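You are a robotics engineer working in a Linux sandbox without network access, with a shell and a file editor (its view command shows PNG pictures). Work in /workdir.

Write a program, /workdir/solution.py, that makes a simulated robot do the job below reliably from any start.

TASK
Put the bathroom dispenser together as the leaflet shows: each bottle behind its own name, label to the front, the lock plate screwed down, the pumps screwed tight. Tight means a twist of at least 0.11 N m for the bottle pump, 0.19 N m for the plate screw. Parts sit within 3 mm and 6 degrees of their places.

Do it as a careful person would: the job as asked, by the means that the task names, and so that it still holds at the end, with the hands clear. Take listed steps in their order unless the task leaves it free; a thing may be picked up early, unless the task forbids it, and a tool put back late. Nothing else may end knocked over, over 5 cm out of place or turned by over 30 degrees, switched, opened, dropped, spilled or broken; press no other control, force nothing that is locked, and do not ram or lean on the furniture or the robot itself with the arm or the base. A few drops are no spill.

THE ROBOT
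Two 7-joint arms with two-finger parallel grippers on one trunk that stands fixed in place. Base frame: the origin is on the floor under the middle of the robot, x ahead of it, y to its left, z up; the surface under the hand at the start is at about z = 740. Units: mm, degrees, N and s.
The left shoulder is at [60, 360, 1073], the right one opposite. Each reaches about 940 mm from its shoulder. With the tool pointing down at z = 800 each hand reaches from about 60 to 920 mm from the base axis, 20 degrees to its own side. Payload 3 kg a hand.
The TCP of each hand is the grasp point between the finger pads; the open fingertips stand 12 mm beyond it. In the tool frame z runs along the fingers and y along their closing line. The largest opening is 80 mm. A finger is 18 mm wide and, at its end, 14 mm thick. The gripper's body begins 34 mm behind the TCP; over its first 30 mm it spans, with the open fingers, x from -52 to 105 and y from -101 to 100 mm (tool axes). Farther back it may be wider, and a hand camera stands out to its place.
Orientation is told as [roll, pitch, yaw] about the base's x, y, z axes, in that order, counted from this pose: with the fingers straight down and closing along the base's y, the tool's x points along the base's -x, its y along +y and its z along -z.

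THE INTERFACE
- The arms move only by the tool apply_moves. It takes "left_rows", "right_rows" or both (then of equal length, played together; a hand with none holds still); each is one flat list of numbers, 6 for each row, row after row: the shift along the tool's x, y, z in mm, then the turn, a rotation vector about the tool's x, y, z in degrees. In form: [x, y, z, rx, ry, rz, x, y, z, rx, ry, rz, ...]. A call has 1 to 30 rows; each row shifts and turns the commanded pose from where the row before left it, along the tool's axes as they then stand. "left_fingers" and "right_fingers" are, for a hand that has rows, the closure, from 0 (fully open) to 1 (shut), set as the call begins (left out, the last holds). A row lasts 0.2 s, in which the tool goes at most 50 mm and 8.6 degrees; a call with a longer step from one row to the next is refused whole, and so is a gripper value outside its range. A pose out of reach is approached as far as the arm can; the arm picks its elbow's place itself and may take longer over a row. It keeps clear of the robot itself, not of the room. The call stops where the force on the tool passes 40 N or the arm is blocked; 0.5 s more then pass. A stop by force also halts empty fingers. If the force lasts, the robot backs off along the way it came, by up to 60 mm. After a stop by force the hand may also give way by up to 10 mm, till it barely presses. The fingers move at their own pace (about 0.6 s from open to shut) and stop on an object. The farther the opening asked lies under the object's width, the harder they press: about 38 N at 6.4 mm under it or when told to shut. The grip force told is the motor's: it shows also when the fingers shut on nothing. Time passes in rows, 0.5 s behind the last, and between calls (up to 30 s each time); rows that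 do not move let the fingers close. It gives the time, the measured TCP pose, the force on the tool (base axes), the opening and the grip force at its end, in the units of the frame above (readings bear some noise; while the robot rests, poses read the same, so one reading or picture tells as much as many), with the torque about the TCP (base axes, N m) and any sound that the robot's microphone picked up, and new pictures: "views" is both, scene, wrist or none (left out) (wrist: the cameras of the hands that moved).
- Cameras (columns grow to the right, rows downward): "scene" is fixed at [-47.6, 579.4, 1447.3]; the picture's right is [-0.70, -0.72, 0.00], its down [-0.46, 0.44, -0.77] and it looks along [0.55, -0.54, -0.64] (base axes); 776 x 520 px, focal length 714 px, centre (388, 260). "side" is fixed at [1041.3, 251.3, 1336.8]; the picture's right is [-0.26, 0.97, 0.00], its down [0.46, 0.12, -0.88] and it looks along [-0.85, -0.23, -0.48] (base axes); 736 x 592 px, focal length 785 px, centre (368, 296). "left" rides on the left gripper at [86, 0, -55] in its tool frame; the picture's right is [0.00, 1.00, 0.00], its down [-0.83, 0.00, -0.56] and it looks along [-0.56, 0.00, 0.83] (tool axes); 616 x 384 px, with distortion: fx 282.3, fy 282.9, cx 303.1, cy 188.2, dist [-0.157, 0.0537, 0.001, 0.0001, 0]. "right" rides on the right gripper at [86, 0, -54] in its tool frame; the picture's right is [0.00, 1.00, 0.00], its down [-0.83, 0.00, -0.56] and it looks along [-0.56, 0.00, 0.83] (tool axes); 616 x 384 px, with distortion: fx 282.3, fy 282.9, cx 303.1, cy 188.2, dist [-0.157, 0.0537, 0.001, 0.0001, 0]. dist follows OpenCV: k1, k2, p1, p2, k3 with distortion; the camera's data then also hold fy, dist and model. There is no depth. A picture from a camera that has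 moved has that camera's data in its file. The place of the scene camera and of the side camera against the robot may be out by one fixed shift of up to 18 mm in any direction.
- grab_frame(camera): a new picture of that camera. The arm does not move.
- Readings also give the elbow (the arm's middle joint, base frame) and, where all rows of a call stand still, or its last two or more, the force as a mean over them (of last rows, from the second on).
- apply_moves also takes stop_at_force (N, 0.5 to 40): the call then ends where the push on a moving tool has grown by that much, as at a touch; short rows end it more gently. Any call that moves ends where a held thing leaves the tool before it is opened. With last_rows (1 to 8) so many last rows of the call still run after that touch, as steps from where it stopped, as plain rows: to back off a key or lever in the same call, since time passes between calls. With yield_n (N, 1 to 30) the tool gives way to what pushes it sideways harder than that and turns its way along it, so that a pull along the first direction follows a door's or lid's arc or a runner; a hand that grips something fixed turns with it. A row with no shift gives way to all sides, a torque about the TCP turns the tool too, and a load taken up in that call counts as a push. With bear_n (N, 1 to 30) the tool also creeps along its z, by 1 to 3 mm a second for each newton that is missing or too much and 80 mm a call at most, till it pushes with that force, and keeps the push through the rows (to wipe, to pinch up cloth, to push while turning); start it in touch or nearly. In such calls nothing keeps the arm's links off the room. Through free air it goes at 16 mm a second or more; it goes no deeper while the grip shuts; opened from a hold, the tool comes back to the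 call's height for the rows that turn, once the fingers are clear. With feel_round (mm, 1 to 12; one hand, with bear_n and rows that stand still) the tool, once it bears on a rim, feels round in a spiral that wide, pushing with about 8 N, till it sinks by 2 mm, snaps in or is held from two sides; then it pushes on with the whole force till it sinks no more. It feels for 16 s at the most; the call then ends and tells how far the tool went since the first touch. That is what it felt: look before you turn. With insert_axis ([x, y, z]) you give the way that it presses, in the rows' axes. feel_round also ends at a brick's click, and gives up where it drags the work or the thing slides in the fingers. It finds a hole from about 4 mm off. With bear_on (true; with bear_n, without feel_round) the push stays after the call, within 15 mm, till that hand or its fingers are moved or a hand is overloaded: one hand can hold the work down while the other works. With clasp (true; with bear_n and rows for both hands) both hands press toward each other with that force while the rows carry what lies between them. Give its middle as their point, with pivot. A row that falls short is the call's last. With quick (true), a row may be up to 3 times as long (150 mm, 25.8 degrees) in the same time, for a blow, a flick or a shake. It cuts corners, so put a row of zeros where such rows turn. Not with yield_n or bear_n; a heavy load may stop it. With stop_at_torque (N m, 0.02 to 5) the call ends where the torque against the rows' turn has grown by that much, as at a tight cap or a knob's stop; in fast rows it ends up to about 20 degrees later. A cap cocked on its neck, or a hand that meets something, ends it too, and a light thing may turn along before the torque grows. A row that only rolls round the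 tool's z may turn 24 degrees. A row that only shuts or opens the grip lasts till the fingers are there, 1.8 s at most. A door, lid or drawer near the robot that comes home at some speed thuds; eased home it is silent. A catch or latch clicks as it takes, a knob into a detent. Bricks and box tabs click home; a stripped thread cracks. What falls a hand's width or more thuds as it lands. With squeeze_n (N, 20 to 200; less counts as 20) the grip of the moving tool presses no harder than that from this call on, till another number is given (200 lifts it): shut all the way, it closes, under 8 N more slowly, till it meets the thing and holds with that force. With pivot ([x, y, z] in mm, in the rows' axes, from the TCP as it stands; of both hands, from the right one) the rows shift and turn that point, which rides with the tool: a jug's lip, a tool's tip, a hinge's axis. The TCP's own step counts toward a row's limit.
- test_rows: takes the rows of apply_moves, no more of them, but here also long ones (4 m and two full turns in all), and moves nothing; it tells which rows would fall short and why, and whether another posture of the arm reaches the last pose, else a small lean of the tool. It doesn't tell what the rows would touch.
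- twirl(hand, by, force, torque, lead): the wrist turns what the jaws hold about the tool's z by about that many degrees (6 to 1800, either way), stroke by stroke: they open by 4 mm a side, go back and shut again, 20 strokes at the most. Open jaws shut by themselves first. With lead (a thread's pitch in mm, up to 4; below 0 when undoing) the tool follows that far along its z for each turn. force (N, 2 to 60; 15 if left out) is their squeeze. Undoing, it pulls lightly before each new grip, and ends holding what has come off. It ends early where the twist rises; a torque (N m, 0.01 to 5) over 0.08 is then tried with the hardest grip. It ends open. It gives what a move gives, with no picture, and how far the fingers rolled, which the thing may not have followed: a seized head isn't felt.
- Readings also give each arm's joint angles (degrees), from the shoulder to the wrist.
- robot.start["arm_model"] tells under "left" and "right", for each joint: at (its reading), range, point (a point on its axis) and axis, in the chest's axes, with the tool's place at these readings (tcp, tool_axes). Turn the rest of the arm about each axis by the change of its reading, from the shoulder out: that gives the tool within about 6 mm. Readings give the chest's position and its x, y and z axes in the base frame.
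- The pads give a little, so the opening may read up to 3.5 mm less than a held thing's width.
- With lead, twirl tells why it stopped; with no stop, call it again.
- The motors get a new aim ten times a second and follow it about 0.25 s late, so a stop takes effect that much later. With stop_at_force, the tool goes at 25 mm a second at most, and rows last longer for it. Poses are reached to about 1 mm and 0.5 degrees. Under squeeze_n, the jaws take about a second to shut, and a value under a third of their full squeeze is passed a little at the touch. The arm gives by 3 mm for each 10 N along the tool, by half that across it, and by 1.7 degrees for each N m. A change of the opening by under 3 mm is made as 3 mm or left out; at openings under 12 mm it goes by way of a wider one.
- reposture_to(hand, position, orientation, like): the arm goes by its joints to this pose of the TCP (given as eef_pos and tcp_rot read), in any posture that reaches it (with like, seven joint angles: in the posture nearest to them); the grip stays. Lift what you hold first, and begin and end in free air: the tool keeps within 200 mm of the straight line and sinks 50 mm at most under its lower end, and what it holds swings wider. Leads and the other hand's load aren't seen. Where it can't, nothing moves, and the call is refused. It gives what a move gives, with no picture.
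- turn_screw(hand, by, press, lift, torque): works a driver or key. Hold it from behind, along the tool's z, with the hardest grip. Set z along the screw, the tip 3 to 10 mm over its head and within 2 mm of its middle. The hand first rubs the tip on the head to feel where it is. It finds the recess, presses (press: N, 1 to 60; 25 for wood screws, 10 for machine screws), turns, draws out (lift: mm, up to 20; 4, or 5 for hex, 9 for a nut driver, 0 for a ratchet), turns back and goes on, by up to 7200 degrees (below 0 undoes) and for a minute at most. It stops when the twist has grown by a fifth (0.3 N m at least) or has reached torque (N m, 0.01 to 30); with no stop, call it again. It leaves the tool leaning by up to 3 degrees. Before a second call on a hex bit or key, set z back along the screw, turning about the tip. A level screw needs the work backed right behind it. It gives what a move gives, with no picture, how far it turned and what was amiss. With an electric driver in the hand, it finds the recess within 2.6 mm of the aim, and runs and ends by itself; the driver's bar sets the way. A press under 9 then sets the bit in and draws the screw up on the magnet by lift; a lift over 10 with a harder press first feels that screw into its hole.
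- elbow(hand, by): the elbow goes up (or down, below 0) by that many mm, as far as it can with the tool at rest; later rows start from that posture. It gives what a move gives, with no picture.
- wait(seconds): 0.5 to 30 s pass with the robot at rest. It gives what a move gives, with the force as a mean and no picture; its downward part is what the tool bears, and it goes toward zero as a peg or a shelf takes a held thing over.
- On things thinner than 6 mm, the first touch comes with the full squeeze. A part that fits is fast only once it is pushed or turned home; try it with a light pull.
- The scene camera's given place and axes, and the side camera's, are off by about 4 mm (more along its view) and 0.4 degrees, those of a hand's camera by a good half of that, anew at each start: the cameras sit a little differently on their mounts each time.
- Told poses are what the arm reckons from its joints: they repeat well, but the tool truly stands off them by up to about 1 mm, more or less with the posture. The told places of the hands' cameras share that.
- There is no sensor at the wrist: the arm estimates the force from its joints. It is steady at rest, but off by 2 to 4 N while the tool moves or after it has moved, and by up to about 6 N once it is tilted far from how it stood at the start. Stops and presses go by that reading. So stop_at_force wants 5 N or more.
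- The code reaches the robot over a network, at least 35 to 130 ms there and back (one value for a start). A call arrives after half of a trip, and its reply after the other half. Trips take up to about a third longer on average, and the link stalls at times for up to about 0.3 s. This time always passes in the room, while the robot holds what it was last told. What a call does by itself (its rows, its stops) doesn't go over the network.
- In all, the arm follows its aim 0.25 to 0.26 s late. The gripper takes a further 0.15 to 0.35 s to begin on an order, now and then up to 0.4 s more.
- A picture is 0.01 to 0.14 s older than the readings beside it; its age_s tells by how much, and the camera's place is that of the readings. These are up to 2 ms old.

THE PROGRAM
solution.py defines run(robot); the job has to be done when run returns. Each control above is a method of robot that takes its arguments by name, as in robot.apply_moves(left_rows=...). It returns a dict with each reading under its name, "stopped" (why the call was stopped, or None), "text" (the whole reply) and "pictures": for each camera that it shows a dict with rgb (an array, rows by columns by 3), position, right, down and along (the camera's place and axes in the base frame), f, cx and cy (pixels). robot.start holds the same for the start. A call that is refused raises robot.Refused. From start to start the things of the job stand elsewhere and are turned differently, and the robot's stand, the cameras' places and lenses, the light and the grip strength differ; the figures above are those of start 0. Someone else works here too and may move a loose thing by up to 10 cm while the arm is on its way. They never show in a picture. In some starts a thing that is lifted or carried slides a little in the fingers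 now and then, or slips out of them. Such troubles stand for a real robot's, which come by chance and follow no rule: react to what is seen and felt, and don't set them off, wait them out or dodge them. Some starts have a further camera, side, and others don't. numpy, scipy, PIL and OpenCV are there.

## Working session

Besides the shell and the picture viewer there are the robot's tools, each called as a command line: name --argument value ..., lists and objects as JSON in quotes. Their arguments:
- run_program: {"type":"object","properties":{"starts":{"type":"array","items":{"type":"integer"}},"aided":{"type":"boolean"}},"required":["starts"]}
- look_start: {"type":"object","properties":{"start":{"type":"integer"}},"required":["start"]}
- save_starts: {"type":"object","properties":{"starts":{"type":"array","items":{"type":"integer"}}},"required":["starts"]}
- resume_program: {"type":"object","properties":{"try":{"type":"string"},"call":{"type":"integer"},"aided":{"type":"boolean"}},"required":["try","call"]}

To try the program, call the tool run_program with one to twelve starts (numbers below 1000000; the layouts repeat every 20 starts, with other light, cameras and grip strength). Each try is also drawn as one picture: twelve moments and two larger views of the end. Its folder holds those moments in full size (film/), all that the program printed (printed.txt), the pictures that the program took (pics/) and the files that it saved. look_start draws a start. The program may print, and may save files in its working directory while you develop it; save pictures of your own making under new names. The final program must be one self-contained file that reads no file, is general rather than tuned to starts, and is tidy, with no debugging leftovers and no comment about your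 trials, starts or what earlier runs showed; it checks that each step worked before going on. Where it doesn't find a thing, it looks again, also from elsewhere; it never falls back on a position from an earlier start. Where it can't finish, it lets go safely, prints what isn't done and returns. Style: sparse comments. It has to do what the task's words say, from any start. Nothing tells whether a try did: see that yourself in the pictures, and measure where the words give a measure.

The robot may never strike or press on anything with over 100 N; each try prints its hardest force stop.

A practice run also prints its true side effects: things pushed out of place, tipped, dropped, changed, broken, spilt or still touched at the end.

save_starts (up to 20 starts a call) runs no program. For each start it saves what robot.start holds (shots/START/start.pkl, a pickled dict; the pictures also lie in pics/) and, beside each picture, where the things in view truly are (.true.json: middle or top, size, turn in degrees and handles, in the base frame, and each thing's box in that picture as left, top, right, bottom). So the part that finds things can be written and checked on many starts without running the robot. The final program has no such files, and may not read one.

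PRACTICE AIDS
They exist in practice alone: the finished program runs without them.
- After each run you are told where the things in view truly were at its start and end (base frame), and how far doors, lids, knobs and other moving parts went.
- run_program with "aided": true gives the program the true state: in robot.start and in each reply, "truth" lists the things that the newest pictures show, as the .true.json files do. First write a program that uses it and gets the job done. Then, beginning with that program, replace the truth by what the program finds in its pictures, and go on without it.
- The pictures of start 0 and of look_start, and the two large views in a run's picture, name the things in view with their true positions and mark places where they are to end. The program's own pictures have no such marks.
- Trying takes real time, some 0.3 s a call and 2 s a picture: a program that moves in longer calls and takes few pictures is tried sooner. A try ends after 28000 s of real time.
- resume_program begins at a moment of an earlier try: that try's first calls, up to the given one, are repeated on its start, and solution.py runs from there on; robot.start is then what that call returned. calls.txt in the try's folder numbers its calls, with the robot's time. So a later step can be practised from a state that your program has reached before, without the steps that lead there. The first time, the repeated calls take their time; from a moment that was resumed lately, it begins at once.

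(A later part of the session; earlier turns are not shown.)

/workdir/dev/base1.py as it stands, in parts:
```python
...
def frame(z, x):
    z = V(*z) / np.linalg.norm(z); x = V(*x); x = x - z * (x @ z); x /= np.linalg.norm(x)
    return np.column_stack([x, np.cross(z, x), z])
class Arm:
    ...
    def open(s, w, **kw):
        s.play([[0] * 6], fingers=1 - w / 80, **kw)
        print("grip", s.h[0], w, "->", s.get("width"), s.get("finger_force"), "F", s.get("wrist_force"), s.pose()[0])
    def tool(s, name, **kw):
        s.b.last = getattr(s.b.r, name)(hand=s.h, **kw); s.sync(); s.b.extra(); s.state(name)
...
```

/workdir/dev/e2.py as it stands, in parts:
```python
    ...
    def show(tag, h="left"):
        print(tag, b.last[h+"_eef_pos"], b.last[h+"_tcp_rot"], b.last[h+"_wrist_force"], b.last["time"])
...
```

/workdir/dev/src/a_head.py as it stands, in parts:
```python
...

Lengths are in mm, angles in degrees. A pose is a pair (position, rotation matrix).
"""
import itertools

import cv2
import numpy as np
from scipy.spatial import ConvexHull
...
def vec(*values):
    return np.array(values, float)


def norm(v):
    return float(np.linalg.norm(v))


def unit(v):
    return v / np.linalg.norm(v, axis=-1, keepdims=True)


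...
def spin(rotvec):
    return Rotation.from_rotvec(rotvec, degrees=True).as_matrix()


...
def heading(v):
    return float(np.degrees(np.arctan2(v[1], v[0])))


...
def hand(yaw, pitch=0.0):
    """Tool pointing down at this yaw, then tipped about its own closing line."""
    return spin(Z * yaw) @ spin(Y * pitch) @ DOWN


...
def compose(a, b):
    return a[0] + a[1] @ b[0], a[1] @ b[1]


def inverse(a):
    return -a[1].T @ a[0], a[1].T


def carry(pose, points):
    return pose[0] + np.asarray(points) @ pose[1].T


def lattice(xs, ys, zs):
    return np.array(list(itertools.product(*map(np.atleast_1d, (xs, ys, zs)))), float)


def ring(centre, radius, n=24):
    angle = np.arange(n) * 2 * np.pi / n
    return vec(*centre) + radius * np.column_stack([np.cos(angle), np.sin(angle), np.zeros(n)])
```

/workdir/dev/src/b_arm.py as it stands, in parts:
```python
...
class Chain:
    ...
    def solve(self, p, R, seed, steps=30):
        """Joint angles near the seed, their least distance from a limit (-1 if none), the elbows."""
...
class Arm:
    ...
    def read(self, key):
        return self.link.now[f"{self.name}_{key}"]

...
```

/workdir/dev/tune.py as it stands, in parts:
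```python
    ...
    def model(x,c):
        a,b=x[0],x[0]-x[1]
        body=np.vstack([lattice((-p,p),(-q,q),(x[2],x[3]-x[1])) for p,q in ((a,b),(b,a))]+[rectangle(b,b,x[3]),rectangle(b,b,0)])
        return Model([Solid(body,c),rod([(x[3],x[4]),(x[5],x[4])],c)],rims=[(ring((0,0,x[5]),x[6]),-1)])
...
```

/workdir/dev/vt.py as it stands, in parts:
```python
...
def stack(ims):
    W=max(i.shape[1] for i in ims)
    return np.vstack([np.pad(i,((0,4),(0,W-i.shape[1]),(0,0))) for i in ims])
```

```bash
cd /workdir; cp -r dev/src dev/src_old; python3 - <<'E'
s=open('dev/src/a_head.py').read()
s=s.replace("import itertools\n","import itertools\nfrom collections import namedtuple\nfrom functools import cached_property, lru_cache\n")
open('dev/src/a_head.py','w').write(s)
E
cat > dev/src/c_shapes.py <<'E'


# ---------------------------------------------------------------- shapes

class Solid:
    """A convex piece of a thing. Its tone tells whether it is lighter (1) or darker (-1) than what is round it."""

    def __init__(self, corners, colour=None, tone=0, outlined=True):
        self.corners, self.colour, self.tone, self.outlined = np.array(corners, float), colour, tone, outlined
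        planes = np.unique(ConvexHull(self.corners).equations.round(4), axis=0)
        self.normals, self.offsets = planes[:, :3], planes[:, 3]

    def distance(self, points):
        return (points @ self.normals.T + self.offsets).max(-1)

    def crossed(self, origin, points, far=1.0, grow=0.0):
        """Whether the rays from the origin to the points (times `far`) pass through it."""
        height = self.normals @ origin + self.offsets - grow
        slope = (points - origin) @ self.normals.T
        t = -height / np.where(np.abs(slope) < 1e-9, 1e-9, slope)
        enter, leave = np.where(slope < -1e-9, t, -np.inf).max(1), np.where(slope > -1e-9, t, np.inf).min(1)
        return np.maximum(enter, 0) < np.minimum(leave, far)

    def surface(self, spacing):
        low, high = self.corners.min(0), self.corners.max(0)
        points = lattice(*[np.linspace(a, b, int((b - a) / spacing) + 2) for a, b in zip(low, high)])
        points = points[np.abs(self.distance(points)) < 0.6 * spacing]
        heights = points @ self.normals.T + self.offsets
        points = points - heights.max(1)[:, None] * self.normals[heights.argmax(1)]
        return np.vstack([self.corners, points[self.distance(points) < 0.5]])


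def block(xs, ys, zs, *look, **options):
    return Solid(lattice(xs, ys, zs), *look, **options)


def rod(profile, *look, at=(0, 0), **options):
    """A solid of revolution along z from (z, radius) pairs."""
    return Solid(np.vstack([ring((*at, z), r) for z, r in profile]), *look, **options)


# How a thing can rest: its tilt, the height of its origin, the yaws that look different.
Stance = namedtuple("Stance", "tilt height yaws")
# The tool's pose in the thing's frame, the opening on the way there, the width then held.
Grasp = namedtuple("Grasp", "pose opening width cost", defaults=[0.0])


class Model:
    """Solids, rims (closed lines with the tone inside them) and spots (colour, weight, points)."""

    def __init__(self, solids, rims=(), spots=(), stances=(), grasps=(), spacing=6.0):
        self.solids, self.rims, self.spots, self.stances, self.grasps = solids, rims, spots, stances, grasps
        self.spacing = spacing
        self.corners = np.vstack([solid.corners for solid in solids])

    @cached_property
    def cloud(self):
        return np.vstack([solid.surface(self.spacing) for solid in self.solids])


class Thing:
    """A model at a pose. While a hand carries it, the pose is kept in the tool's frame."""

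    def __init__(self, model, pose, name="", found=True):
        self.model, self.local, self.name, self.found = model, pose, name, found
        self.carrier, self.match = None, 0.0

    @property
    def pose(self):
        return compose(self.carrier.pose, self.local) if self.carrier else self.local

    @pose.setter
    def pose(self, pose):
        self.local = compose(inverse(self.carrier.pose), pose) if self.carrier else pose

    def pass_to(self, carrier):
        pose, self.carrier = self.pose, carrier
        self.pose = pose

    @property
    def p(self):
        return self.pose[0]

    @property
    def R(self):
        return self.pose[1]

    @property
    def yaw(self):
        return heading(self.R[:, 0])

    @property
    def lies(self):
        return abs(self.R[2, 2]) < 0.7

    @property
    def middle(self):
        return carry(self.pose, (self.model.corners.min(0) + self.model.corners.max(0)) / 2)

    def at(self, *local):
        return carry(self.pose, vec(*local))

    def seat(self, *local):
        return self.at(*local), self.R

    def hides(self, origin, points, grow=0.0):
        back = inverse(self.pose)
        origin, points = carry(back, origin), carry(back, points)
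        return np.any([solid.crossed(origin, points, grow=grow) for solid in self.model.solids], axis=0)


def rectangle(half_x, half_y, z):
    return vec((1, 1, 0), (-1, 1, 0), (-1, -1, 0), (1, -1, 0)) * (half_x, half_y, 0) + Z * z


def border(half_x, half_y, z, n=(5, 12)):
    return np.vstack([lattice(np.linspace(-half_x, half_x, n[0]), (-half_y, half_y), z),
                      lattice((-half_x, half_x), np.linspace(-half_y, half_y, n[1]), z)])


def from_above(points, yaws, opening, width):
    """Grasps in the order of their points and yaws, the earlier ones preferred."""
    return [Grasp((vec(*p), hand(yaw)), opening, width, i + 0.3 * (j // 2))
            for i, p in enumerate(points) for j, yaw in enumerate(yaws)]


PALM = Solid(np.vstack([lattice((-19, 19), (-102, 102), (-110, -39)), lattice((-18, 18), (-97, 97), -34),
                        ring((0, 0, -97), 32, 8)]))
HAND_BODY = [block((-53, -19), (-16, 16), (-81, -45)), block((75, 108), (-13, 13), (-83, -47)),
             Solid(np.vstack([lattice(20, (-8, 8), (-102, -86)), lattice(80, (-8, 8), (-78, -62))])),
             rod([(-300, 62), (-150, 62), (-108, 46)]), block((-25, 25), (-88, 0), (-155, -108))]


@lru_cache(None)
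def gripper(opening, whole=True):
    solids, inner = [], opening / 2
    for side in (1, -1):
        solids.append(block((-9.5, 9.5), (side * inner, side * (inner + 14.5)), (-8, 12)))
        solids.append(Solid(np.vstack([lattice((-10, 10), (side * inner, side * (inner + 15)), -4),
                                       lattice((-11, 11), (side * (inner + 6), side * (inner + 29)), -34)])))
    return Model(solids + [PALM] + HAND_BODY * whole, spacing=10.0)


LEVEL = np.eye(3)
BOARD_THICKNESS = 10.0
STANDS = ((-70, -205), (-30, -295), (60, -225))
STAND_HEIGHT = 110.0
SCREW_HOLES = ((-100, 85), (-100, 145))
BLOCK_HEIGHT = 16.0
REST_HEIGHT = 12.0
POCKETS = (70.0, 0.0, -70.0)
POCKET_FLOOR, POCKET_RIM = 12.0, 38.0
POSTS = (122.0, -122.0)
POST_HEIGHT = 122.0
PLATE_THICKNESS = 5.0
BOTTLE_HEIGHT = 134.0

FIXTURES = Model(
    [rod([(0, 12), (STAND_HEIGHT, 12)], "grey", at=at) for at in STANDS]
    + [block((-112, -88), (73, 157), (0, BLOCK_HEIGHT), "wood")]
    + [block((-45, 5), (y - 5, y + 5), (0, REST_HEIGHT), "wood", outlined=False) for y in (-90, 90)], spacing=4.0)

BOARD = Model(
    FIXTURES.solids + [block((-140, 140), (-340, 340), (-BOARD_THICKNESS, 0), "board")],
    spots=[("wood", 1.0, border(132, 332, 0)), ("wood", -1.0, border(152, 352, 0))],
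    stances=[Stance(LEVEL, 0, range(-32, 33, 4))])

LEAFLET = Model([Solid(np.vstack([lattice((152, 162), (-300, 300), -10), lattice((280, 290), (-300, 300), 260)]))],
                spacing=14.0)

HOLDER = Model(
    [block((-42, 42), (-136.3, 136.3), (4, 10.5), "dark", -1)]
    + [block((-30, 30), (y - 30, y + 30), (10.5, POCKET_RIM), "dark", -1, outlined=False) for y in POCKETS]
    + [rod([(10.5, 8), (POST_HEIGHT, 8)], "grey", at=(0, y), outlined=False) for y in POSTS],
    rims=[(ring((0, y, POST_HEIGHT), 8.2), 1) for y in POSTS],
    spots=[("dark", 1.0, border(36, 130, 11)), ("dark", -1.0, border(50, 144, 4))],
    stances=[Stance(LEVEL, 0, range(-90, 90, 3))])
NAME_TAG = lattice(-30, np.arange(-22, 23, 2), (16, 19, 22, 25))

PLATE = Model(
    [block((-22, 22), (-134, 134), (0, PLATE_THICKNESS), "light", outlined=False)],
    rims=[(rectangle(22, 134, PLATE_THICKNESS), 1)]
    + [(ring((0, y, PLATE_THICKNESS), 13), -1) for y in POCKETS]
    + [(ring((0, y, PLATE_THICKNESS), 2.75, 12), -1) for y in POSTS],
    spots=[("light", 1.0, border(18, 130, 6)), ("light", -0.6, border(28, 140, 6)),
           ("light", -0.4, np.vstack([ring((0, y, 6), 7, 4) for y in POCKETS]))],
    stances=[Stance(LEVEL, height, range(-90, 90, 3)) for height in (REST_HEIGHT, 0)],
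    grasps=from_above([(0, y, z) for z in (6, 12.7) for y in (0, 20, -20)], (90, -90), 60, 44))


def bottle_model(colour):
    walls = [lattice((-a, a), (-b, b), (2.5, 107)) for a, b in ((24.8, 23), (23, 24.8))]
    body = np.vstack(walls + [rectangle(23, 23, z) for z in (0, 109)])
    return Model(
        [Solid(body, colour), rod([(109, 12.3), (BOTTLE_HEIGHT, 12.3)], colour)],
        rims=[(ring((0, 0, BOTTLE_HEIGHT), 8.9), -1)],
        spots=[(colour, 0.6, border(20, 20, 102, (3, 3))), (colour, 0.4, border(20, 20, 24, (3, 3))),
               (colour, -0.4, border(32, 32, 102, (4, 4))), (colour, -0.4, border(32, 32, 24, (4, 4)))],
        stances=[Stance(LEVEL, 0, range(0, 90, 6)), Stance(spin(Y * 90), 25, range(0, 360, 6))],
        grasps=from_above([(0, 0, 104)], (90, -90, 0, 180), 66, 50))


BOTTLES = {name: bottle_model(colour)
           for name, colour in (("shampoo", "orange"), ("shower gel", "green"), ("lotion", "light"))}
LABEL = lattice(-25, np.arange(-17, 18), np.arange(43, 86)).reshape(35, 43, 3)

# A pump's origin is where its collar is gripped, and its nozzle points along -x.
PUMP_STANDING, PUMP_LOOSE, PUMP_TIGHT = 3.0, 9.5, 3.0
PUMP_TUBE = 108.0
PUMP_PITCH, PUMP_TURNS = 3.0, 2
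NOZZLE = lattice((-19, -22, -25, -28), 0, 24.5)
PUMP = Model(
    [rod([(17, 10.5), (29, 10.5)], "dark", -1), rod([(3, 5), (17, 5)], "grey", outlined=False),
     rod([(-16, 16.5), (3, 16.5)], "dark", -1), rod([(-36, 7.25), (-16, 7.25)], "light", 1),
     rod([(-PUMP_TUBE, 2.75), (-36, 2.75)], "light", 1), block((-29.5, 0), (-3.5, 3.5), (21, 28), "dark", -1)],
    spots=[("dark", 0.4, lattice((-12, 0, 12), 0, (-12, -2))), ("dark", 0.3, lattice((-6, 6), 0, (20, 26))),
           ("dark", 0.2, NOZZLE), ("grey", 0.6, lattice(0, 0, np.arange(-104, -20, 8))),
           ("grey", -0.4, lattice((-9, 9), 0, np.arange(-104, -40, 16))), ("dark", -0.5, lattice((-24, 24), 0, (-12, -2)))],
    stances=[Stance(spin(Y * 90) @ spin(Z * roll), 16.5, range(0, 360, 3)) for roll in (115, -115)],
    grasps=from_above([(0, 0, 0)], (0, 180, 20, 200, -20, 160), 50, 33), spacing=4.0)

# A screw's origin is the top of its head.
SCREW_LENGTH, SCREW_HEAD, SCREW_LOOSE = 16.0, 4.0, 9.0
SCREW = Model(
    [rod([(-SCREW_HEAD, 4.5), (-1, 4.5), (0, 3.7)], "grey"), rod([(-SCREW_LENGTH, 2.5), (-SCREW_HEAD, 2.5)], "grey")],
    spots=[("grey", 0.5, lattice(0, (-3, 0, 3), -2)), ("grey", 0.5, lattice(0, 0, (-6, -10, -14))),
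           ("grey", -0.5, lattice(0, (-6, 6), (-10, -14))),
           ("grey", -0.5, vec((0, 0, 4), (0, 8, -2), (0, -8, -2), (0, 0, -20)))],
    stances=[Stance(spin(Y * 78), 5.2, range(0, 360, 12))],
    grasps=from_above([(0, 0, 8.7)], [yaw + half for yaw in range(0, 180, 30) for half in (0, 180)], 20, 9), spacing=2.0)

# The driver's origin is the end of its handle.
DRIVER_TIP = vec(0, 0, 204)
DRIVER = Model(
    [rod([(0, 9), (4, 14.5), (11, 16.7), (22, 16.5)], "yellow"), rod([(22, 16.5), (48, 16.5), (78, 13)], "dark", -1),
     rod([(78, 13), (96, 13.5), (102, 10.5), (105.5, 7.5)], "yellow"), rod([(105.5, 2.7), (190, 2.7)], "grey"),
     rod([(190, 2.7), (199, 2.7), (DRIVER_TIP[2], 1)], "dark", -1)],
    spots=[("yellow", 0.4, lattice(0, (-8, 0, 8), (8, 16))), ("yellow", 0.4, lattice(0, (-6, 0, 6), (86, 98))),
           ("dark", 0.4, lattice(0, (-8, 8), (32, 50, 68))), ("grey", 0.3, lattice(0, 0, np.arange(115, 200, 12))),
           ("dark", -0.3, lattice(0, (-24, 24), (32, 50, 68)))],
    stances=[Stance(spin(Y * 92.8), 16.8, range(0, 360, 3))],
    grasps=[Grasp((Z * 29, spin(Z * roll)), 56, 31) for roll in (0, 90, 180, 270)], spacing=4.0)
E
cat > dev/src/d_vision.py <<'E'


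# ---------------------------------------------------------------- vision

# log(green / red) and log(blue / green), counted from the board's wood
HUES = {"wood": (0, 0), "shadow": (-0.08, -0.15), "plain": (0.21, 0.37), "table": (0.41, 0.28),
        "green": (0.66, 0.15), "orange": (-0.17, -0.42), "yellow": (0.15, -0.24)}
PAD_THICKNESS = 9.4
FLAT = vec(20, 20, 0, 0, 0, 20)


def ramp(value, low, high):
    return np.clip((value - low) / (high - low), 0, 1)


def sample(image, pixels):
    shape = pixels.shape[:-1]
    flat = np.float32(pixels).reshape(-1, 2)
    pad = np.vstack([flat, np.zeros((256 - len(flat) % 256, 2), np.float32)]).reshape(-1, 256, 2)
    values = cv2.remap(image, pad, None, cv2.INTER_LINEAR, borderMode=cv2.BORDER_REPLICATE)
    return values.reshape(-1, *image.shape[2:])[:len(flat)].reshape(shape + image.shape[2:])


def camera_pose(picture):
    axes = np.column_stack([picture[k] for k in ("right", "down", "along")])
    return vec(*picture["position"]), Rotation.from_matrix(axes).as_matrix()


class Lens:
    """One hand's camera, with what is learned about it: the error of its mount, and how it sees the wood."""

    def __init__(self, picture, tool):
        self.mount = compose(inverse(tool), camera_pose(picture))
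        self.focal, self.centre = vec(picture["f"], picture.get("fy", picture["f"])), vec(picture["cx"], picture["cy"])
        self.distortion = picture.get("dist", [0] * 5)
        self.size = vec(*picture["rgb"].shape[1::-1])
        self.error = np.zeros(6)
        self.wood = None

    def project(self, local):
        depth = np.maximum(local[..., 2], 0.4 * np.linalg.norm(local, axis=-1))
        x, y = local[..., 0] / depth, local[..., 1] / depth
        k1, k2, p1, p2, k3 = self.distortion
        r2 = x * x + y * y
        gain = 1 + r2 * (k1 + r2 * (k2 + r2 * k3))
        x, y = x * gain + 2 * p1 * x * y + p2 * (r2 + 2 * x * x), y * gain + p1 * (r2 + 2 * y * y) + 2 * p2 * x * y
        return np.stack([x, y], -1) * self.focal + self.centre


class Sight:
    """What a hand's camera takes in with the tool at a pose. `moving` maps things in the way to their poses."""

    def __init__(self, lens, tool, opening, moving):
        self.lens, self.opening = lens, opening
        self.hand = Thing(gripper(round(opening), False), tool)
        self.moving = {thing: Thing(thing.model, pose) for thing, pose in moving.items()}

    @property
    def eye(self):
        return compose(compose(self.hand.pose, self.lens.mount), (self.lens.error[:3], spin(self.lens.error[3:])))

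    def project(self, points):
        origin, axes = self.eye
        return self.lens.project((points - origin) @ axes)

    def framed(self, pixels, margin=3):
        return np.all((pixels > margin) & (pixels < self.lens.size - margin), axis=-1)

    def blinds(self, others, subject=None):
        moving = [copy for thing, copy in self.moving.items() if thing is not subject]
        return [self.hand, *moving, *(thing for thing in others if thing is not subject)]

    def sees(self, points, others=(), subject=None, grow=1.0):
        seen, origin = self.framed(self.project(points)), self.eye[0]
        for thing in self.blinds(others, subject):
            if seen.any():
                seen[seen] = ~thing.hides(origin, points[seen], grow)
        return seen


class View(Sight):
    """A picture, with a map for each colour."""

    def __init__(self, picture, lens, tool, opening, moving):
        super().__init__(lens, (tool[0], camera_pose(picture)[1] @ lens.mount[1].T), opening, moving)
        smooth = cv2.GaussianBlur(np.float32(picture["rgb"]), (0, 0), 0.8) + 3
        red, green, blue = smooth.transpose(2, 0, 1)
        warm = (green > 0.6 * red) & (green < 0.88 * red) & (blue > 0.45 * green) & (blue < 0.78 * green) & (red > 50)
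        if lens.wood is None or warm.mean() > 0.2:
            lens.wood = np.median(smooth[warm], axis=0) if warm.any() else vec(150, 115, 74)
        self.rgb = np.float32(smooth / lens.wood[1])
        logs = np.log(smooth / lens.wood)
        self.shade = np.float32(logs[..., 1])
        a, b = logs[..., 1] - logs[..., 0], logs[..., 2] - logs[..., 1]
        cost = np.stack([2 * (a - u) ** 2 + (b - v) ** 2 for u, v in HUES.values()]) / 0.04
        odds = np.exp(cost.min(0) - cost)
        black = ramp(-self.shade, 1.1, 1.5)
        maps = {name: share * (1 - black) for name, share in zip(HUES, odds / odds.sum(0))}
        maps["wood"] += maps.pop("shadow")
        maps["dark"] = np.maximum(maps["plain"] * ramp(-self.shade, 0.0, 0.5), black)
        maps["light"] = maps["plain"] * ramp(self.shade, -0.3, 0.15)
        maps["grey"] = maps["plain"] + black
        self.maps = {name: np.float32(share) for name, share in maps.items()}

    def open_area(self, others):
        area = np.ones(self.shade.shape, np.uint8)
        for thing in self.blinds(others):
            for solid in thing.model.solids:
                corners = carry(thing.pose, solid.corners)
                pixels = self.project(np.vstack([corners, (corners + corners[::-1]) / 2]))
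                if solid is not PALM and self.framed(pixels, -150).any():
                    cv2.fillConvexPoly(area, cv2.convexHull(np.int32(pixels)), 0)
        return np.float32(cv2.erode(area, np.ones((3, 3), np.uint8)))


def share_of(colour, points, views, others=(), subject=None):
    """The colour's share at those of the points that the views show."""
    shares = [sample(view.maps[colour], view.project(points))[view.sees(points, others, subject)] for view in views]
    return np.concatenate(shares)


def lettering(view, points):
    """How much dark print a grid of points shows."""
    patch = sample(view.shade, view.project(points))
    return float(np.percentile(cv2.morphologyEx(patch, cv2.MORPH_BLACKHAT, np.ones((9, 9))), 92))


def search(model, stance, views, centre, half, others=(), best=3):
    """Slides the model's spots over the level plane through `centre`. Returns the likeliest poses."""
    spots = [(colour, weight / len(points), point)
             for colour, weight, points in model.spots for point in points @ stance.tilt.T]
    radius = max(norm(point[:2]) for _, _, point in spots)
    cell = float(np.clip(radius / 50, 1.5, 5))
    pad = int(radius / cell) + 2
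    nx, ny = (int(h / cell) for h in half)
    grid = lattice(np.arange(-nx - pad, nx + pad + 1), np.arange(-ny - pad, ny + pad + 1), 0) * cell
    grid = grid.reshape(2 * (nx + pad) + 1, -1, 3) + centre + Z * stance.height
    areas = [view.open_area(others) for view in views]

    @lru_cache(None)
    def layer(colour, z):
        total, count = 0.03, 0.1
        for view, area in zip(views, areas):
            pixels = view.project(grid + Z * z)
            seen = sample(area, pixels) * view.framed(pixels)
            total, count = total + seen * sample(view.maps[colour], pixels), count + seen
        return np.float32(total / count)

    top = np.full((2 * nx + 1, 2 * ny + 1), -9, np.float32)
    top_yaw = np.zeros_like(top)
    for yaw in stance.yaws:
        score, R = np.zeros_like(top), spin(Z * yaw)
        for colour, weight, point in spots:
            i, j = pad + np.rint((R @ point)[:2] / cell).astype(int)
            score += weight * layer(colour, 3 * round(point[2] / 3))[i:i + 2 * nx + 1, j:j + 2 * ny + 1]
        top_yaw[score > top] = yaw
        top = np.maximum(top, score)
    poses = []
    for _ in range(best):
        i, j = np.unravel_index(top.argmax(), top.shape)
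        poses.append((grid[i + pad, j + pad], spin(Z * top_yaw[i, j]) @ stance.tilt))
        cv2.circle(top, (int(j), int(i)), 4, -9, -1)
    return poses


def outline(thing, view, others=()):
    """Visible points of a thing's edges in its own frame, their outward directions in the picture, their tones."""
    pose = thing.pose
    to_camera = compose(inverse(view.eye), pose)
    eye = inverse(to_camera)[0]
    loops = [(rim, tone, None) for rim, tone in thing.model.rims]
    for solid in thing.model.solids:
        local = carry(to_camera, solid.corners)
        if solid.outlined and local[:, 2].min() > 5:
            hull = cv2.convexHull(np.float32(1000 * local[:, :2] / local[:, 2:]), returnPoints=False)[:, 0]
            loops.append((solid.corners[hull], solid.tone, solid))
    found = [(np.zeros((0, 3)), np.zeros((0, 2)), np.zeros(0))]
    for loop, tone, owner in loops:
        loop = np.vstack([loop, loop[:1]])
        pixels = view.lens.project(carry(to_camera, loop))
        run = np.concatenate([[0], np.cumsum(np.linalg.norm(np.diff(pixels, axis=0), axis=1))])
        n = int(np.clip(run[-1] / 3, 16, 150))
        marks = (np.arange(n) + 0.5) / n * run[-1]
        points, before, after = (np.column_stack([np.interp((marks + d) % run[-1], run, loop[:, k]) for k in range(3)])
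                                 for d in (0, -1, 1))
        along = unit(view.lens.project(carry(to_camera, after)) - view.lens.project(carry(to_camera, before)) + 1e-9)
        turning = np.sign(np.sum(pixels[:-1, 0] * pixels[1:, 1] - pixels[1:, 0] * pixels[:-1, 1]))
        keep = np.ones(n, bool)
        for solid in thing.model.solids:
            if solid is not owner:
                alike = owner is not None and solid.colour == owner.colour
                keep &= ~solid.crossed(eye, points, far=9 if alike else 1, grow=0.6 if alike else -0.3)
        found.append((points[keep], turning * along[keep, ::-1] * (1, -1), np.full(keep.sum(), tone)))
    points, outward, tones = (np.concatenate(column) for column in zip(*found))
    seen = view.sees(carry(pose, points), others, thing)
    return points[seen], outward[seen], tones[seen]


def seams(view):
    """The outline of the lines where the black pads meet the fingers."""
    y = view.opening / 2 + PAD_THICKNESS
    points = np.vstack([lattice(np.linspace(-7, 6, 16), (-y, y), -5), lattice(9, (-y, y), np.linspace(-3, 8, 16))])
    ahead = points + np.repeat([X, -Z], 32, axis=0)
    along = unit(view.project(carry(view.hand.pose, ahead)) - view.project(carry(view.hand.pose, points)))
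    across = along[:, ::-1] * (1, -1)
    return points, across * np.sign(across[:, :1] * points[:, 1:2]), -np.ones(len(points))


def nearest_edges(view, pixels, outward, tones, reach):
    """For each outline point: how far off the likeliest edge lies, and how strong it is."""
    steps = np.arange(-reach - 1, reach + 1.01, 0.5)
    profile = sample(view.rgb, pixels[:, None] + steps[:, None] * outward[:, None])
    drop = profile[:, :-2] - profile[:, 2:]
    strength = np.select([tones[:, None] > 0, tones[:, None] < 0],
                         [1.3 * drop[..., 2], -0.8 * (drop[..., 0] + drop[..., 1])], np.linalg.norm(drop, axis=-1))
    left, middle, right = strength[:, :-2], strength[:, 1:-1], strength[:, 2:]
    peaks = np.where((middle >= left) & (middle >= right), np.maximum(middle, 0), 0)
    k = (np.sqrt(peaks) * np.exp(-0.5 * (steps[2:-2] / reach) ** 2)).argmax(1)
    rows = np.arange(len(k))
    left, middle, right = left[rows, k], middle[rows, k], right[rows, k]
    between = np.clip((right - left) / (2 * (2 * middle - left - right) + 1e-6), -0.5, 0.5)
    return steps[2:-2][k] + 0.5 * between, peaks[rows, k]


def fit(thing, views, others=(), play=FLAT, frame=LEVEL, reaches=(6, 4, 3, 2, 2), lens=None):
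    """Moves a thing till its edges lie on those in the views. Returns how well they match, from 0 to 1.

    `play` is how far it may shift and turn along the frame's axes. With `lens`, that one's mount is corrected too.
    """
    p, R = thing.pose
    spread = np.concatenate([play, [2, 2, 4, 0.3, 0.3, 0.3] if lens else []])
    free = np.flatnonzero(spread)
    x = np.concatenate([np.zeros(6), lens.error if lens else []])

    def misses(x):
        thing.pose = p + frame @ x[:3], spin(frame @ x[3:6]) @ R
        if lens:
            lens.error = x[6:].copy()
        return np.concatenate([((view.project(carry(owner.pose, points)) - edges) * outward).sum(1)
                               for owner, view, points, outward, edges in pairs])

    for reach in reaches:
        seen = [(thing, view, *outline(thing, view, others)) for view in views]
        count = sum(len(entry[2]) for entry in seen)
        if lens:
            seen += [(view.hand, view, *seams(view)) for view in views]
        pairs, weights = [], []
        for owner, view, points, outward, tones in seen:
            pixels = view.project(carry(owner.pose, points))
            offset, strength = nearest_edges(view, pixels, outward, tones, reach)
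            pairs.append((owner, view, points, outward, pixels + offset[:, None] * outward))
            weights.append(ramp(strength, 0.02, 0.10))
        weights, miss = np.concatenate(weights), misses(x)
        J = np.column_stack([(misses(x + 0.01 * np.eye(len(x))[k]) - miss) / 0.01 for k in free])
        step, stiffness = np.zeros(len(free)), spread[free] ** -2.0
        for _ in range(6):
            w = weights / (1 + ((miss + J @ step) / (0.3 * reach)) ** 2)
            step = -np.linalg.solve(J.T * w @ J + np.diag(stiffness), J.T * w @ miss + stiffness * x[free])
        x[free] += step
        good = weights * (np.abs(misses(x)) < 1.2)
    colours = np.concatenate([share_of(colour, carry(thing.pose, points), views, others, thing)
                              for colour, weight, points in thing.model.spots if weight > 0])
    thing.match = good[:count].sum() / max(count, 10) * ramp((colours.sum() + 0.3) / (len(colours) + 1), 0.08, 0.3)
    return thing.match
E
```

```text
(no output)
```

```bash
cd /workdir; ls; ls dev dev/src; cat dev/src/a_head.py dev/src/b_arm.py
```

```text
dev
pics
runs
shots
solution.py
start0
viz
dev:
base0.py
base1.py
e1.py
e10.py
e11.py
e12.py
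e2.py
e3.py
e4.py
e5.py
e6.py
e7.py
e8.py
e9.py
k1.py
kin.py
lab.py
mont.py
src
src_old
t1.py
t2.py
t3.py
t4.py
t5.py
t6.py
t7.py
tune.py
vt.py

dev/src:
a_head.py
b_arm.py
c_shapes.py
d_vision.py
dbg.py
"""Assembles the bathroom dispenser with two arms, guided by the hand cameras.

Lengths are in mm, angles in degrees. A pose is a pair (position, rotation matrix).
"""
import itertools
from collections import namedtuple
from functools import cached_property, lru_cache

import cv2
import numpy as np
from scipy.spatial import ConvexHull
from scipy.spatial.transform import Rotation

X, Y, Z = np.eye(3)
DOWN = np.diag([-1.0, 1.0, -1.0])
STILL = [0.0] * 6


class Trouble(Exception):
    """A step did not go as planned."""


def vec(*values):
    return np.array(values, float)


def norm(v):
    return float(np.linalg.norm(v))


def unit(v):
    return v / np.linalg.norm(v, axis=-1, keepdims=True)


def wrap(angle, period=360.0):
    return (angle + period / 2) % period - period / 2


def spin(rotvec):
    return Rotation.from_rotvec(rotvec, degrees=True).as_matrix()


def rotvec_of(R):
    return Rotation.from_matrix(R).as_rotvec(degrees=True)


def heading(v):
    return float(np.degrees(np.arctan2(v[1], v[0])))


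def at_height(p, z):
    return vec(p[0], p[1], z)


def swing_between(a, b):
    """Rotation vector of the least turn that takes direction a to b."""
    axis = np.cross(a, b)
    return axis / max(norm(axis), 1e-9) * np.degrees(np.arctan2(norm(axis), a @ b))


def hand(yaw, pitch=0.0):
    """Tool pointing down at this yaw, then tipped about its own closing line."""
    return spin(Z * yaw) @ spin(Y * pitch) @ DOWN


def swing_twist(R):
    swing = swing_between(-Z, R[:, 2])
    return swing, heading((spin(-swing) @ R @ DOWN)[:, 0])


def upright(p, yaw=0.0):
    return vec(*p), spin(Z * yaw)


def compose(a, b):
    return a[0] + a[1] @ b[0], a[1] @ b[1]


def inverse(a):
    return -a[1].T @ a[0], a[1].T


def carry(pose, points):
    return pose[0] + np.asarray(points) @ pose[1].T


def lattice(xs, ys, zs):
    return np.array(list(itertools.product(*map(np.atleast_1d, (xs, ys, zs)))), float)


def ring(centre, radius, n=24):
    angle = np.arange(n) * 2 * np.pi / n
    return vec(*centre) + radius * np.column_stack([np.cos(angle), np.sin(angle), np.zeros(n)])


# ---------------------------------------------------------------- motion

class Chain:
    """Kinematics of one arm, for many poses at once."""

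    def __init__(self, model, chest):
        self.at = np.radians(model["at"])
        self.low, self.high = np.radians(model["range"]).T
        self.point = np.array(model["point"]) + chest
        self.axis = unit(np.array(model["axis"]))
        self.tcp = np.array(model["tcp"]) + chest
        self.tool = Rotation.from_matrix(np.array(model["tool_axes"]).T).as_matrix()

    def forward(self, q):
        R, t = np.tile(np.eye(3), (len(q), 1, 1)), np.zeros((len(q), 3))
        points, axes = [], []
        for j in range(7):
            points.append(R @ self.point[j] + t)
            axes.append(R @ self.axis[j])
            R = R @ Rotation.from_rotvec((q[:, j] - self.at[j])[:, None] * self.axis[j]).as_matrix()
            t = points[-1] - R @ self.point[j]
        return R @ self.tcp + t, R @ self.tool, np.stack(points, 1), np.stack(axes, 1)

    def solve(self, p, R, seed, steps=30):
        """Joint angles near the seed, their least distance from a limit (-1 if none), the elbows."""
        q = np.radians(seed)
        for _ in range(steps):
            tip, tool, points, axes = self.forward(q)
            error = np.hstack([(p - tip) / 300, Rotation.from_matrix(R @ tool.transpose(0, 2, 1)).as_rotvec()])
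            J = np.concatenate([np.cross(axes, tip[:, None] - points) / 300, axes], 2)
            step = (J @ np.linalg.solve(J.transpose(0, 2, 1) @ J + 1e-3 * np.eye(6), error[..., None]))[..., 0]
            step *= np.minimum(1, 0.5 / (np.abs(step).max(1, keepdims=True) + 1e-9))
            q = np.clip(q + step, self.low, self.high)
        room = np.degrees(np.minimum(q - self.low, self.high - q).min(1))
        return np.degrees(q), np.where(np.linalg.norm(error, axis=1) < 0.004, room, -1), points[:, 3]


class Arm:
    WRIST_MID = -45.0

    def __init__(self, link, name):
        self.link, self.name = link, name
        self.side = 1 if name == "left" else -1
        self.chain = Chain(link.now["arm_model"][name], vec(*link.now["chest position"]))
        self.shoulder = self.chain.point[0]
        self.aim = self.pose
        self.aim_known = True

    def read(self, key):
        return self.link.now[f"{self.name}_{key}"]

    @property
    def pose(self):
        R = Rotation.from_euler("xyz", self.read("tcp_rot"), degrees=True).as_matrix() @ DOWN
        return vec(*self.read("eef_pos")), R

    @property
    def width(self):
        return self.read("width")

    def point(self, local):
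        p, R = self.pose
        return p + R @ local

    def bearing(self, p, R):
        return heading(p - 207 * R[:, 2] - self.shoulder)

    def wrist_angle(self, p, R, near=WRIST_MID):
        """Rough angle of the last joint at this pose, with the elbow up."""
        return near + wrap(self.side * (swing_twist(R)[1] - self.bearing(p, R)) - near)

    def yaw_for(self, p, wrist):
        return heading(p - self.shoulder) + self.side * wrist

    def seed(self, p, R):
        return [-self.side * self.bearing(p, R), 5, 0, 115, 0, 60, self.wrist_angle(p, R)]

    def room(self, poses):
        """How far the joints stay from their limits at each pose; -1 if out of reach."""
        p, R = (np.array(v) for v in zip(*poses))
        return self.chain.solve(p, R, np.array([self.seed(*pose) for pose in poses]))[1]

    def path(self, start, goal, wrist, step, turn):
        """Poses along a straight line, turning the way that the wrist has room for."""
        (p0, R0), (p1, R1) = start, goal
        (s0, t0), (s1, t1) = swing_twist(R0), swing_twist(R1)
        twist = wrap(t1 - t0)
        if abs(twist) > 25:
            change = self.wrist_angle(p1, R1) - self.wrist_angle(p0, R0, wrist)
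            change = self.side * change + wrap(self.bearing(p1, R1) - self.bearing(p0, R0))
            twist = change + wrap(twist - change)
        n = max(1, int(np.ceil(max(norm(p1 - p0) / step, norm([twist, *(s1 - s0)]) / turn))))
        while True:
            poses = [(p0 + f * (p1 - p0), spin(s0 + f * (s1 - s0)) @ hand(t0 + f * twist)) for f in np.arange(n + 1) / n]
            if max(norm(rotvec_of(a[1].T @ b[1])) for a, b in zip(poses, poses[1:])) <= turn + 0.01:
                return poses, wrist + self.side * twist
            n += 1

    def rows(self, goals, step=45.0, turn=8.4):
        rows, pose, wrist = [], self.aim, self.read("joint angles")[6]
        for goal in goals:
            poses, wrist = self.path(pose, goal, wrist, step, turn)
            if rows:
                rows.append(STILL)
            rows += [[*(a[1].T @ (b[0] - a[0])), *rotvec_of(a[1].T @ b[1])] for a, b in zip(poses, poses[1:])]
            pose = goal
        return rows

    def play(self, rows, opening=None, **options):
        """Runs rows and keeps track of the commanded pose. Returns why they were stopped, or None."""
        if opening is not None:
            options[f"{self.name}_fingers"] = float(np.clip(1 - opening / 80, 0, 1))
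        pivot = vec(*options.get("pivot", (0, 0, 0)))
        if "pivot" in options:
            options["pivot"] = pivot.tolist()
        for i in range(0, len(rows), 30):
            batch = rows[i:i + 30]
            reply = self.link.call("apply_moves", **{f"{self.name}_rows": [float(v) for r in batch for v in r]}, **options)
            p, R = self.aim
            for row in batch:
                turned = R @ spin(row[3:])
                p, R = p + R @ (vec(*row[:3]) + pivot) - turned @ pivot, turned
            self.aim = p, R
            short = "out of reach" in reply["text"]
            if reply["stopped"] or short or "bear_n" in options:
                self.aim, self.aim_known = self.pose, False
            if reply["stopped"] or short:
                return reply["stopped"] or "out of reach"
        return None

    def go(self, *goals, step=45.0, turn=8.4, rest=0, **options):
        """Moves through free air."""
        why = self.play(self.rows(goals, step, turn) + [STILL] * rest, **options)
        if why:
            raise Trouble(f"the {self.name} arm was stopped: {why}")
        (p, R), (true_p, true_R) = self.aim, self.pose
        share = 0.3 if self.aim_known else 1.0
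        self.aim = p + share * (true_p - p), R @ spin(share * rotvec_of(R.T @ true_R))
        self.aim_known = True

    def shift(self, by, **options):
        self.go((self.aim[0] + by, self.aim[1]), **options)

    def rise(self, z, **options):
        if z > self.aim[0][2] + 1:
            self.go((at_height(self.aim[0], z), self.aim[1]), **options)

    def travel(self, p, R, over, **options):
        """Up to the height `over`, across, and down to the pose."""
        here, turned = self.aim
        goals = [(at_height(here, over), turned)] if here[2] < over - 3 else []
        if p[2] < over - 3:
            goals.append((at_height(p, over), R))
        self.go(*goals, (p, R), **options)

    def correct(self, target, R, local=(0, 0, 0), **options):
        """One step that brings the tool's point `local` to the target, judged by the measured pose."""
        p, true_R = self.pose
        move = true_R.T @ (target - p) - local
        turn = rotvec_of(true_R.T @ R)
        n = int(np.ceil(max(norm(move) / options.pop("step", 10.0), norm(turn) / 2, 1)))
        return self.play([[*(move / n), *(turn / n * (norm(turn) > 0.35))]] * n, pivot=local, **options)

    def settle(self, target, R, local=(0, 0, 0), tolerance=0.4, tries=3):
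        for _ in range(tries):
            error = target - self.point(vec(*local))
            if norm(error[:2]) < tolerance and abs(error[2]) < 2 * tolerance:
                break
            why = self.correct(target, R, local)
            if why:
                raise Trouble(f"the {self.name} arm was stopped: {why}")

    def grip(self, opening, squeeze=None):
        self.play([STILL], opening, **({"squeeze_n": squeeze} if squeeze else {}))
        return self.width

    def roll(self, angle, step=23.0, **options):
        n = int(np.ceil(abs(angle) / step))
        return self.play([[0, 0, 0, 0, 0, angle / n]] * n, **options)

    def unwind(self, p, R):
        """Goes to a pose in free air with the elbow up."""
        q, room, _ = self.chain.solve(p[None], R[None], np.array([self.seed(p, R)]))
        angles = Rotation.from_matrix(R @ DOWN).as_euler("xyz", degrees=True)
        self.link.call("reposture_to", hand=self.name, position=p.tolist(), orientation=angles.tolist(), like=q[0].tolist())
        self.aim, self.aim_known = self.pose, False


class Link:
    """The robot's controls, and the latest readings."""

    def __init__(self, robot):
        self.robot, self.now = robot, robot.start

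    def call(self, control, **arguments):
        try:
            self.now = getattr(self.robot, control)(**arguments)
        except self.robot.Refused as refusal:
            raise Trouble(f"{control} was refused: {refusal}")
        return self.now
```

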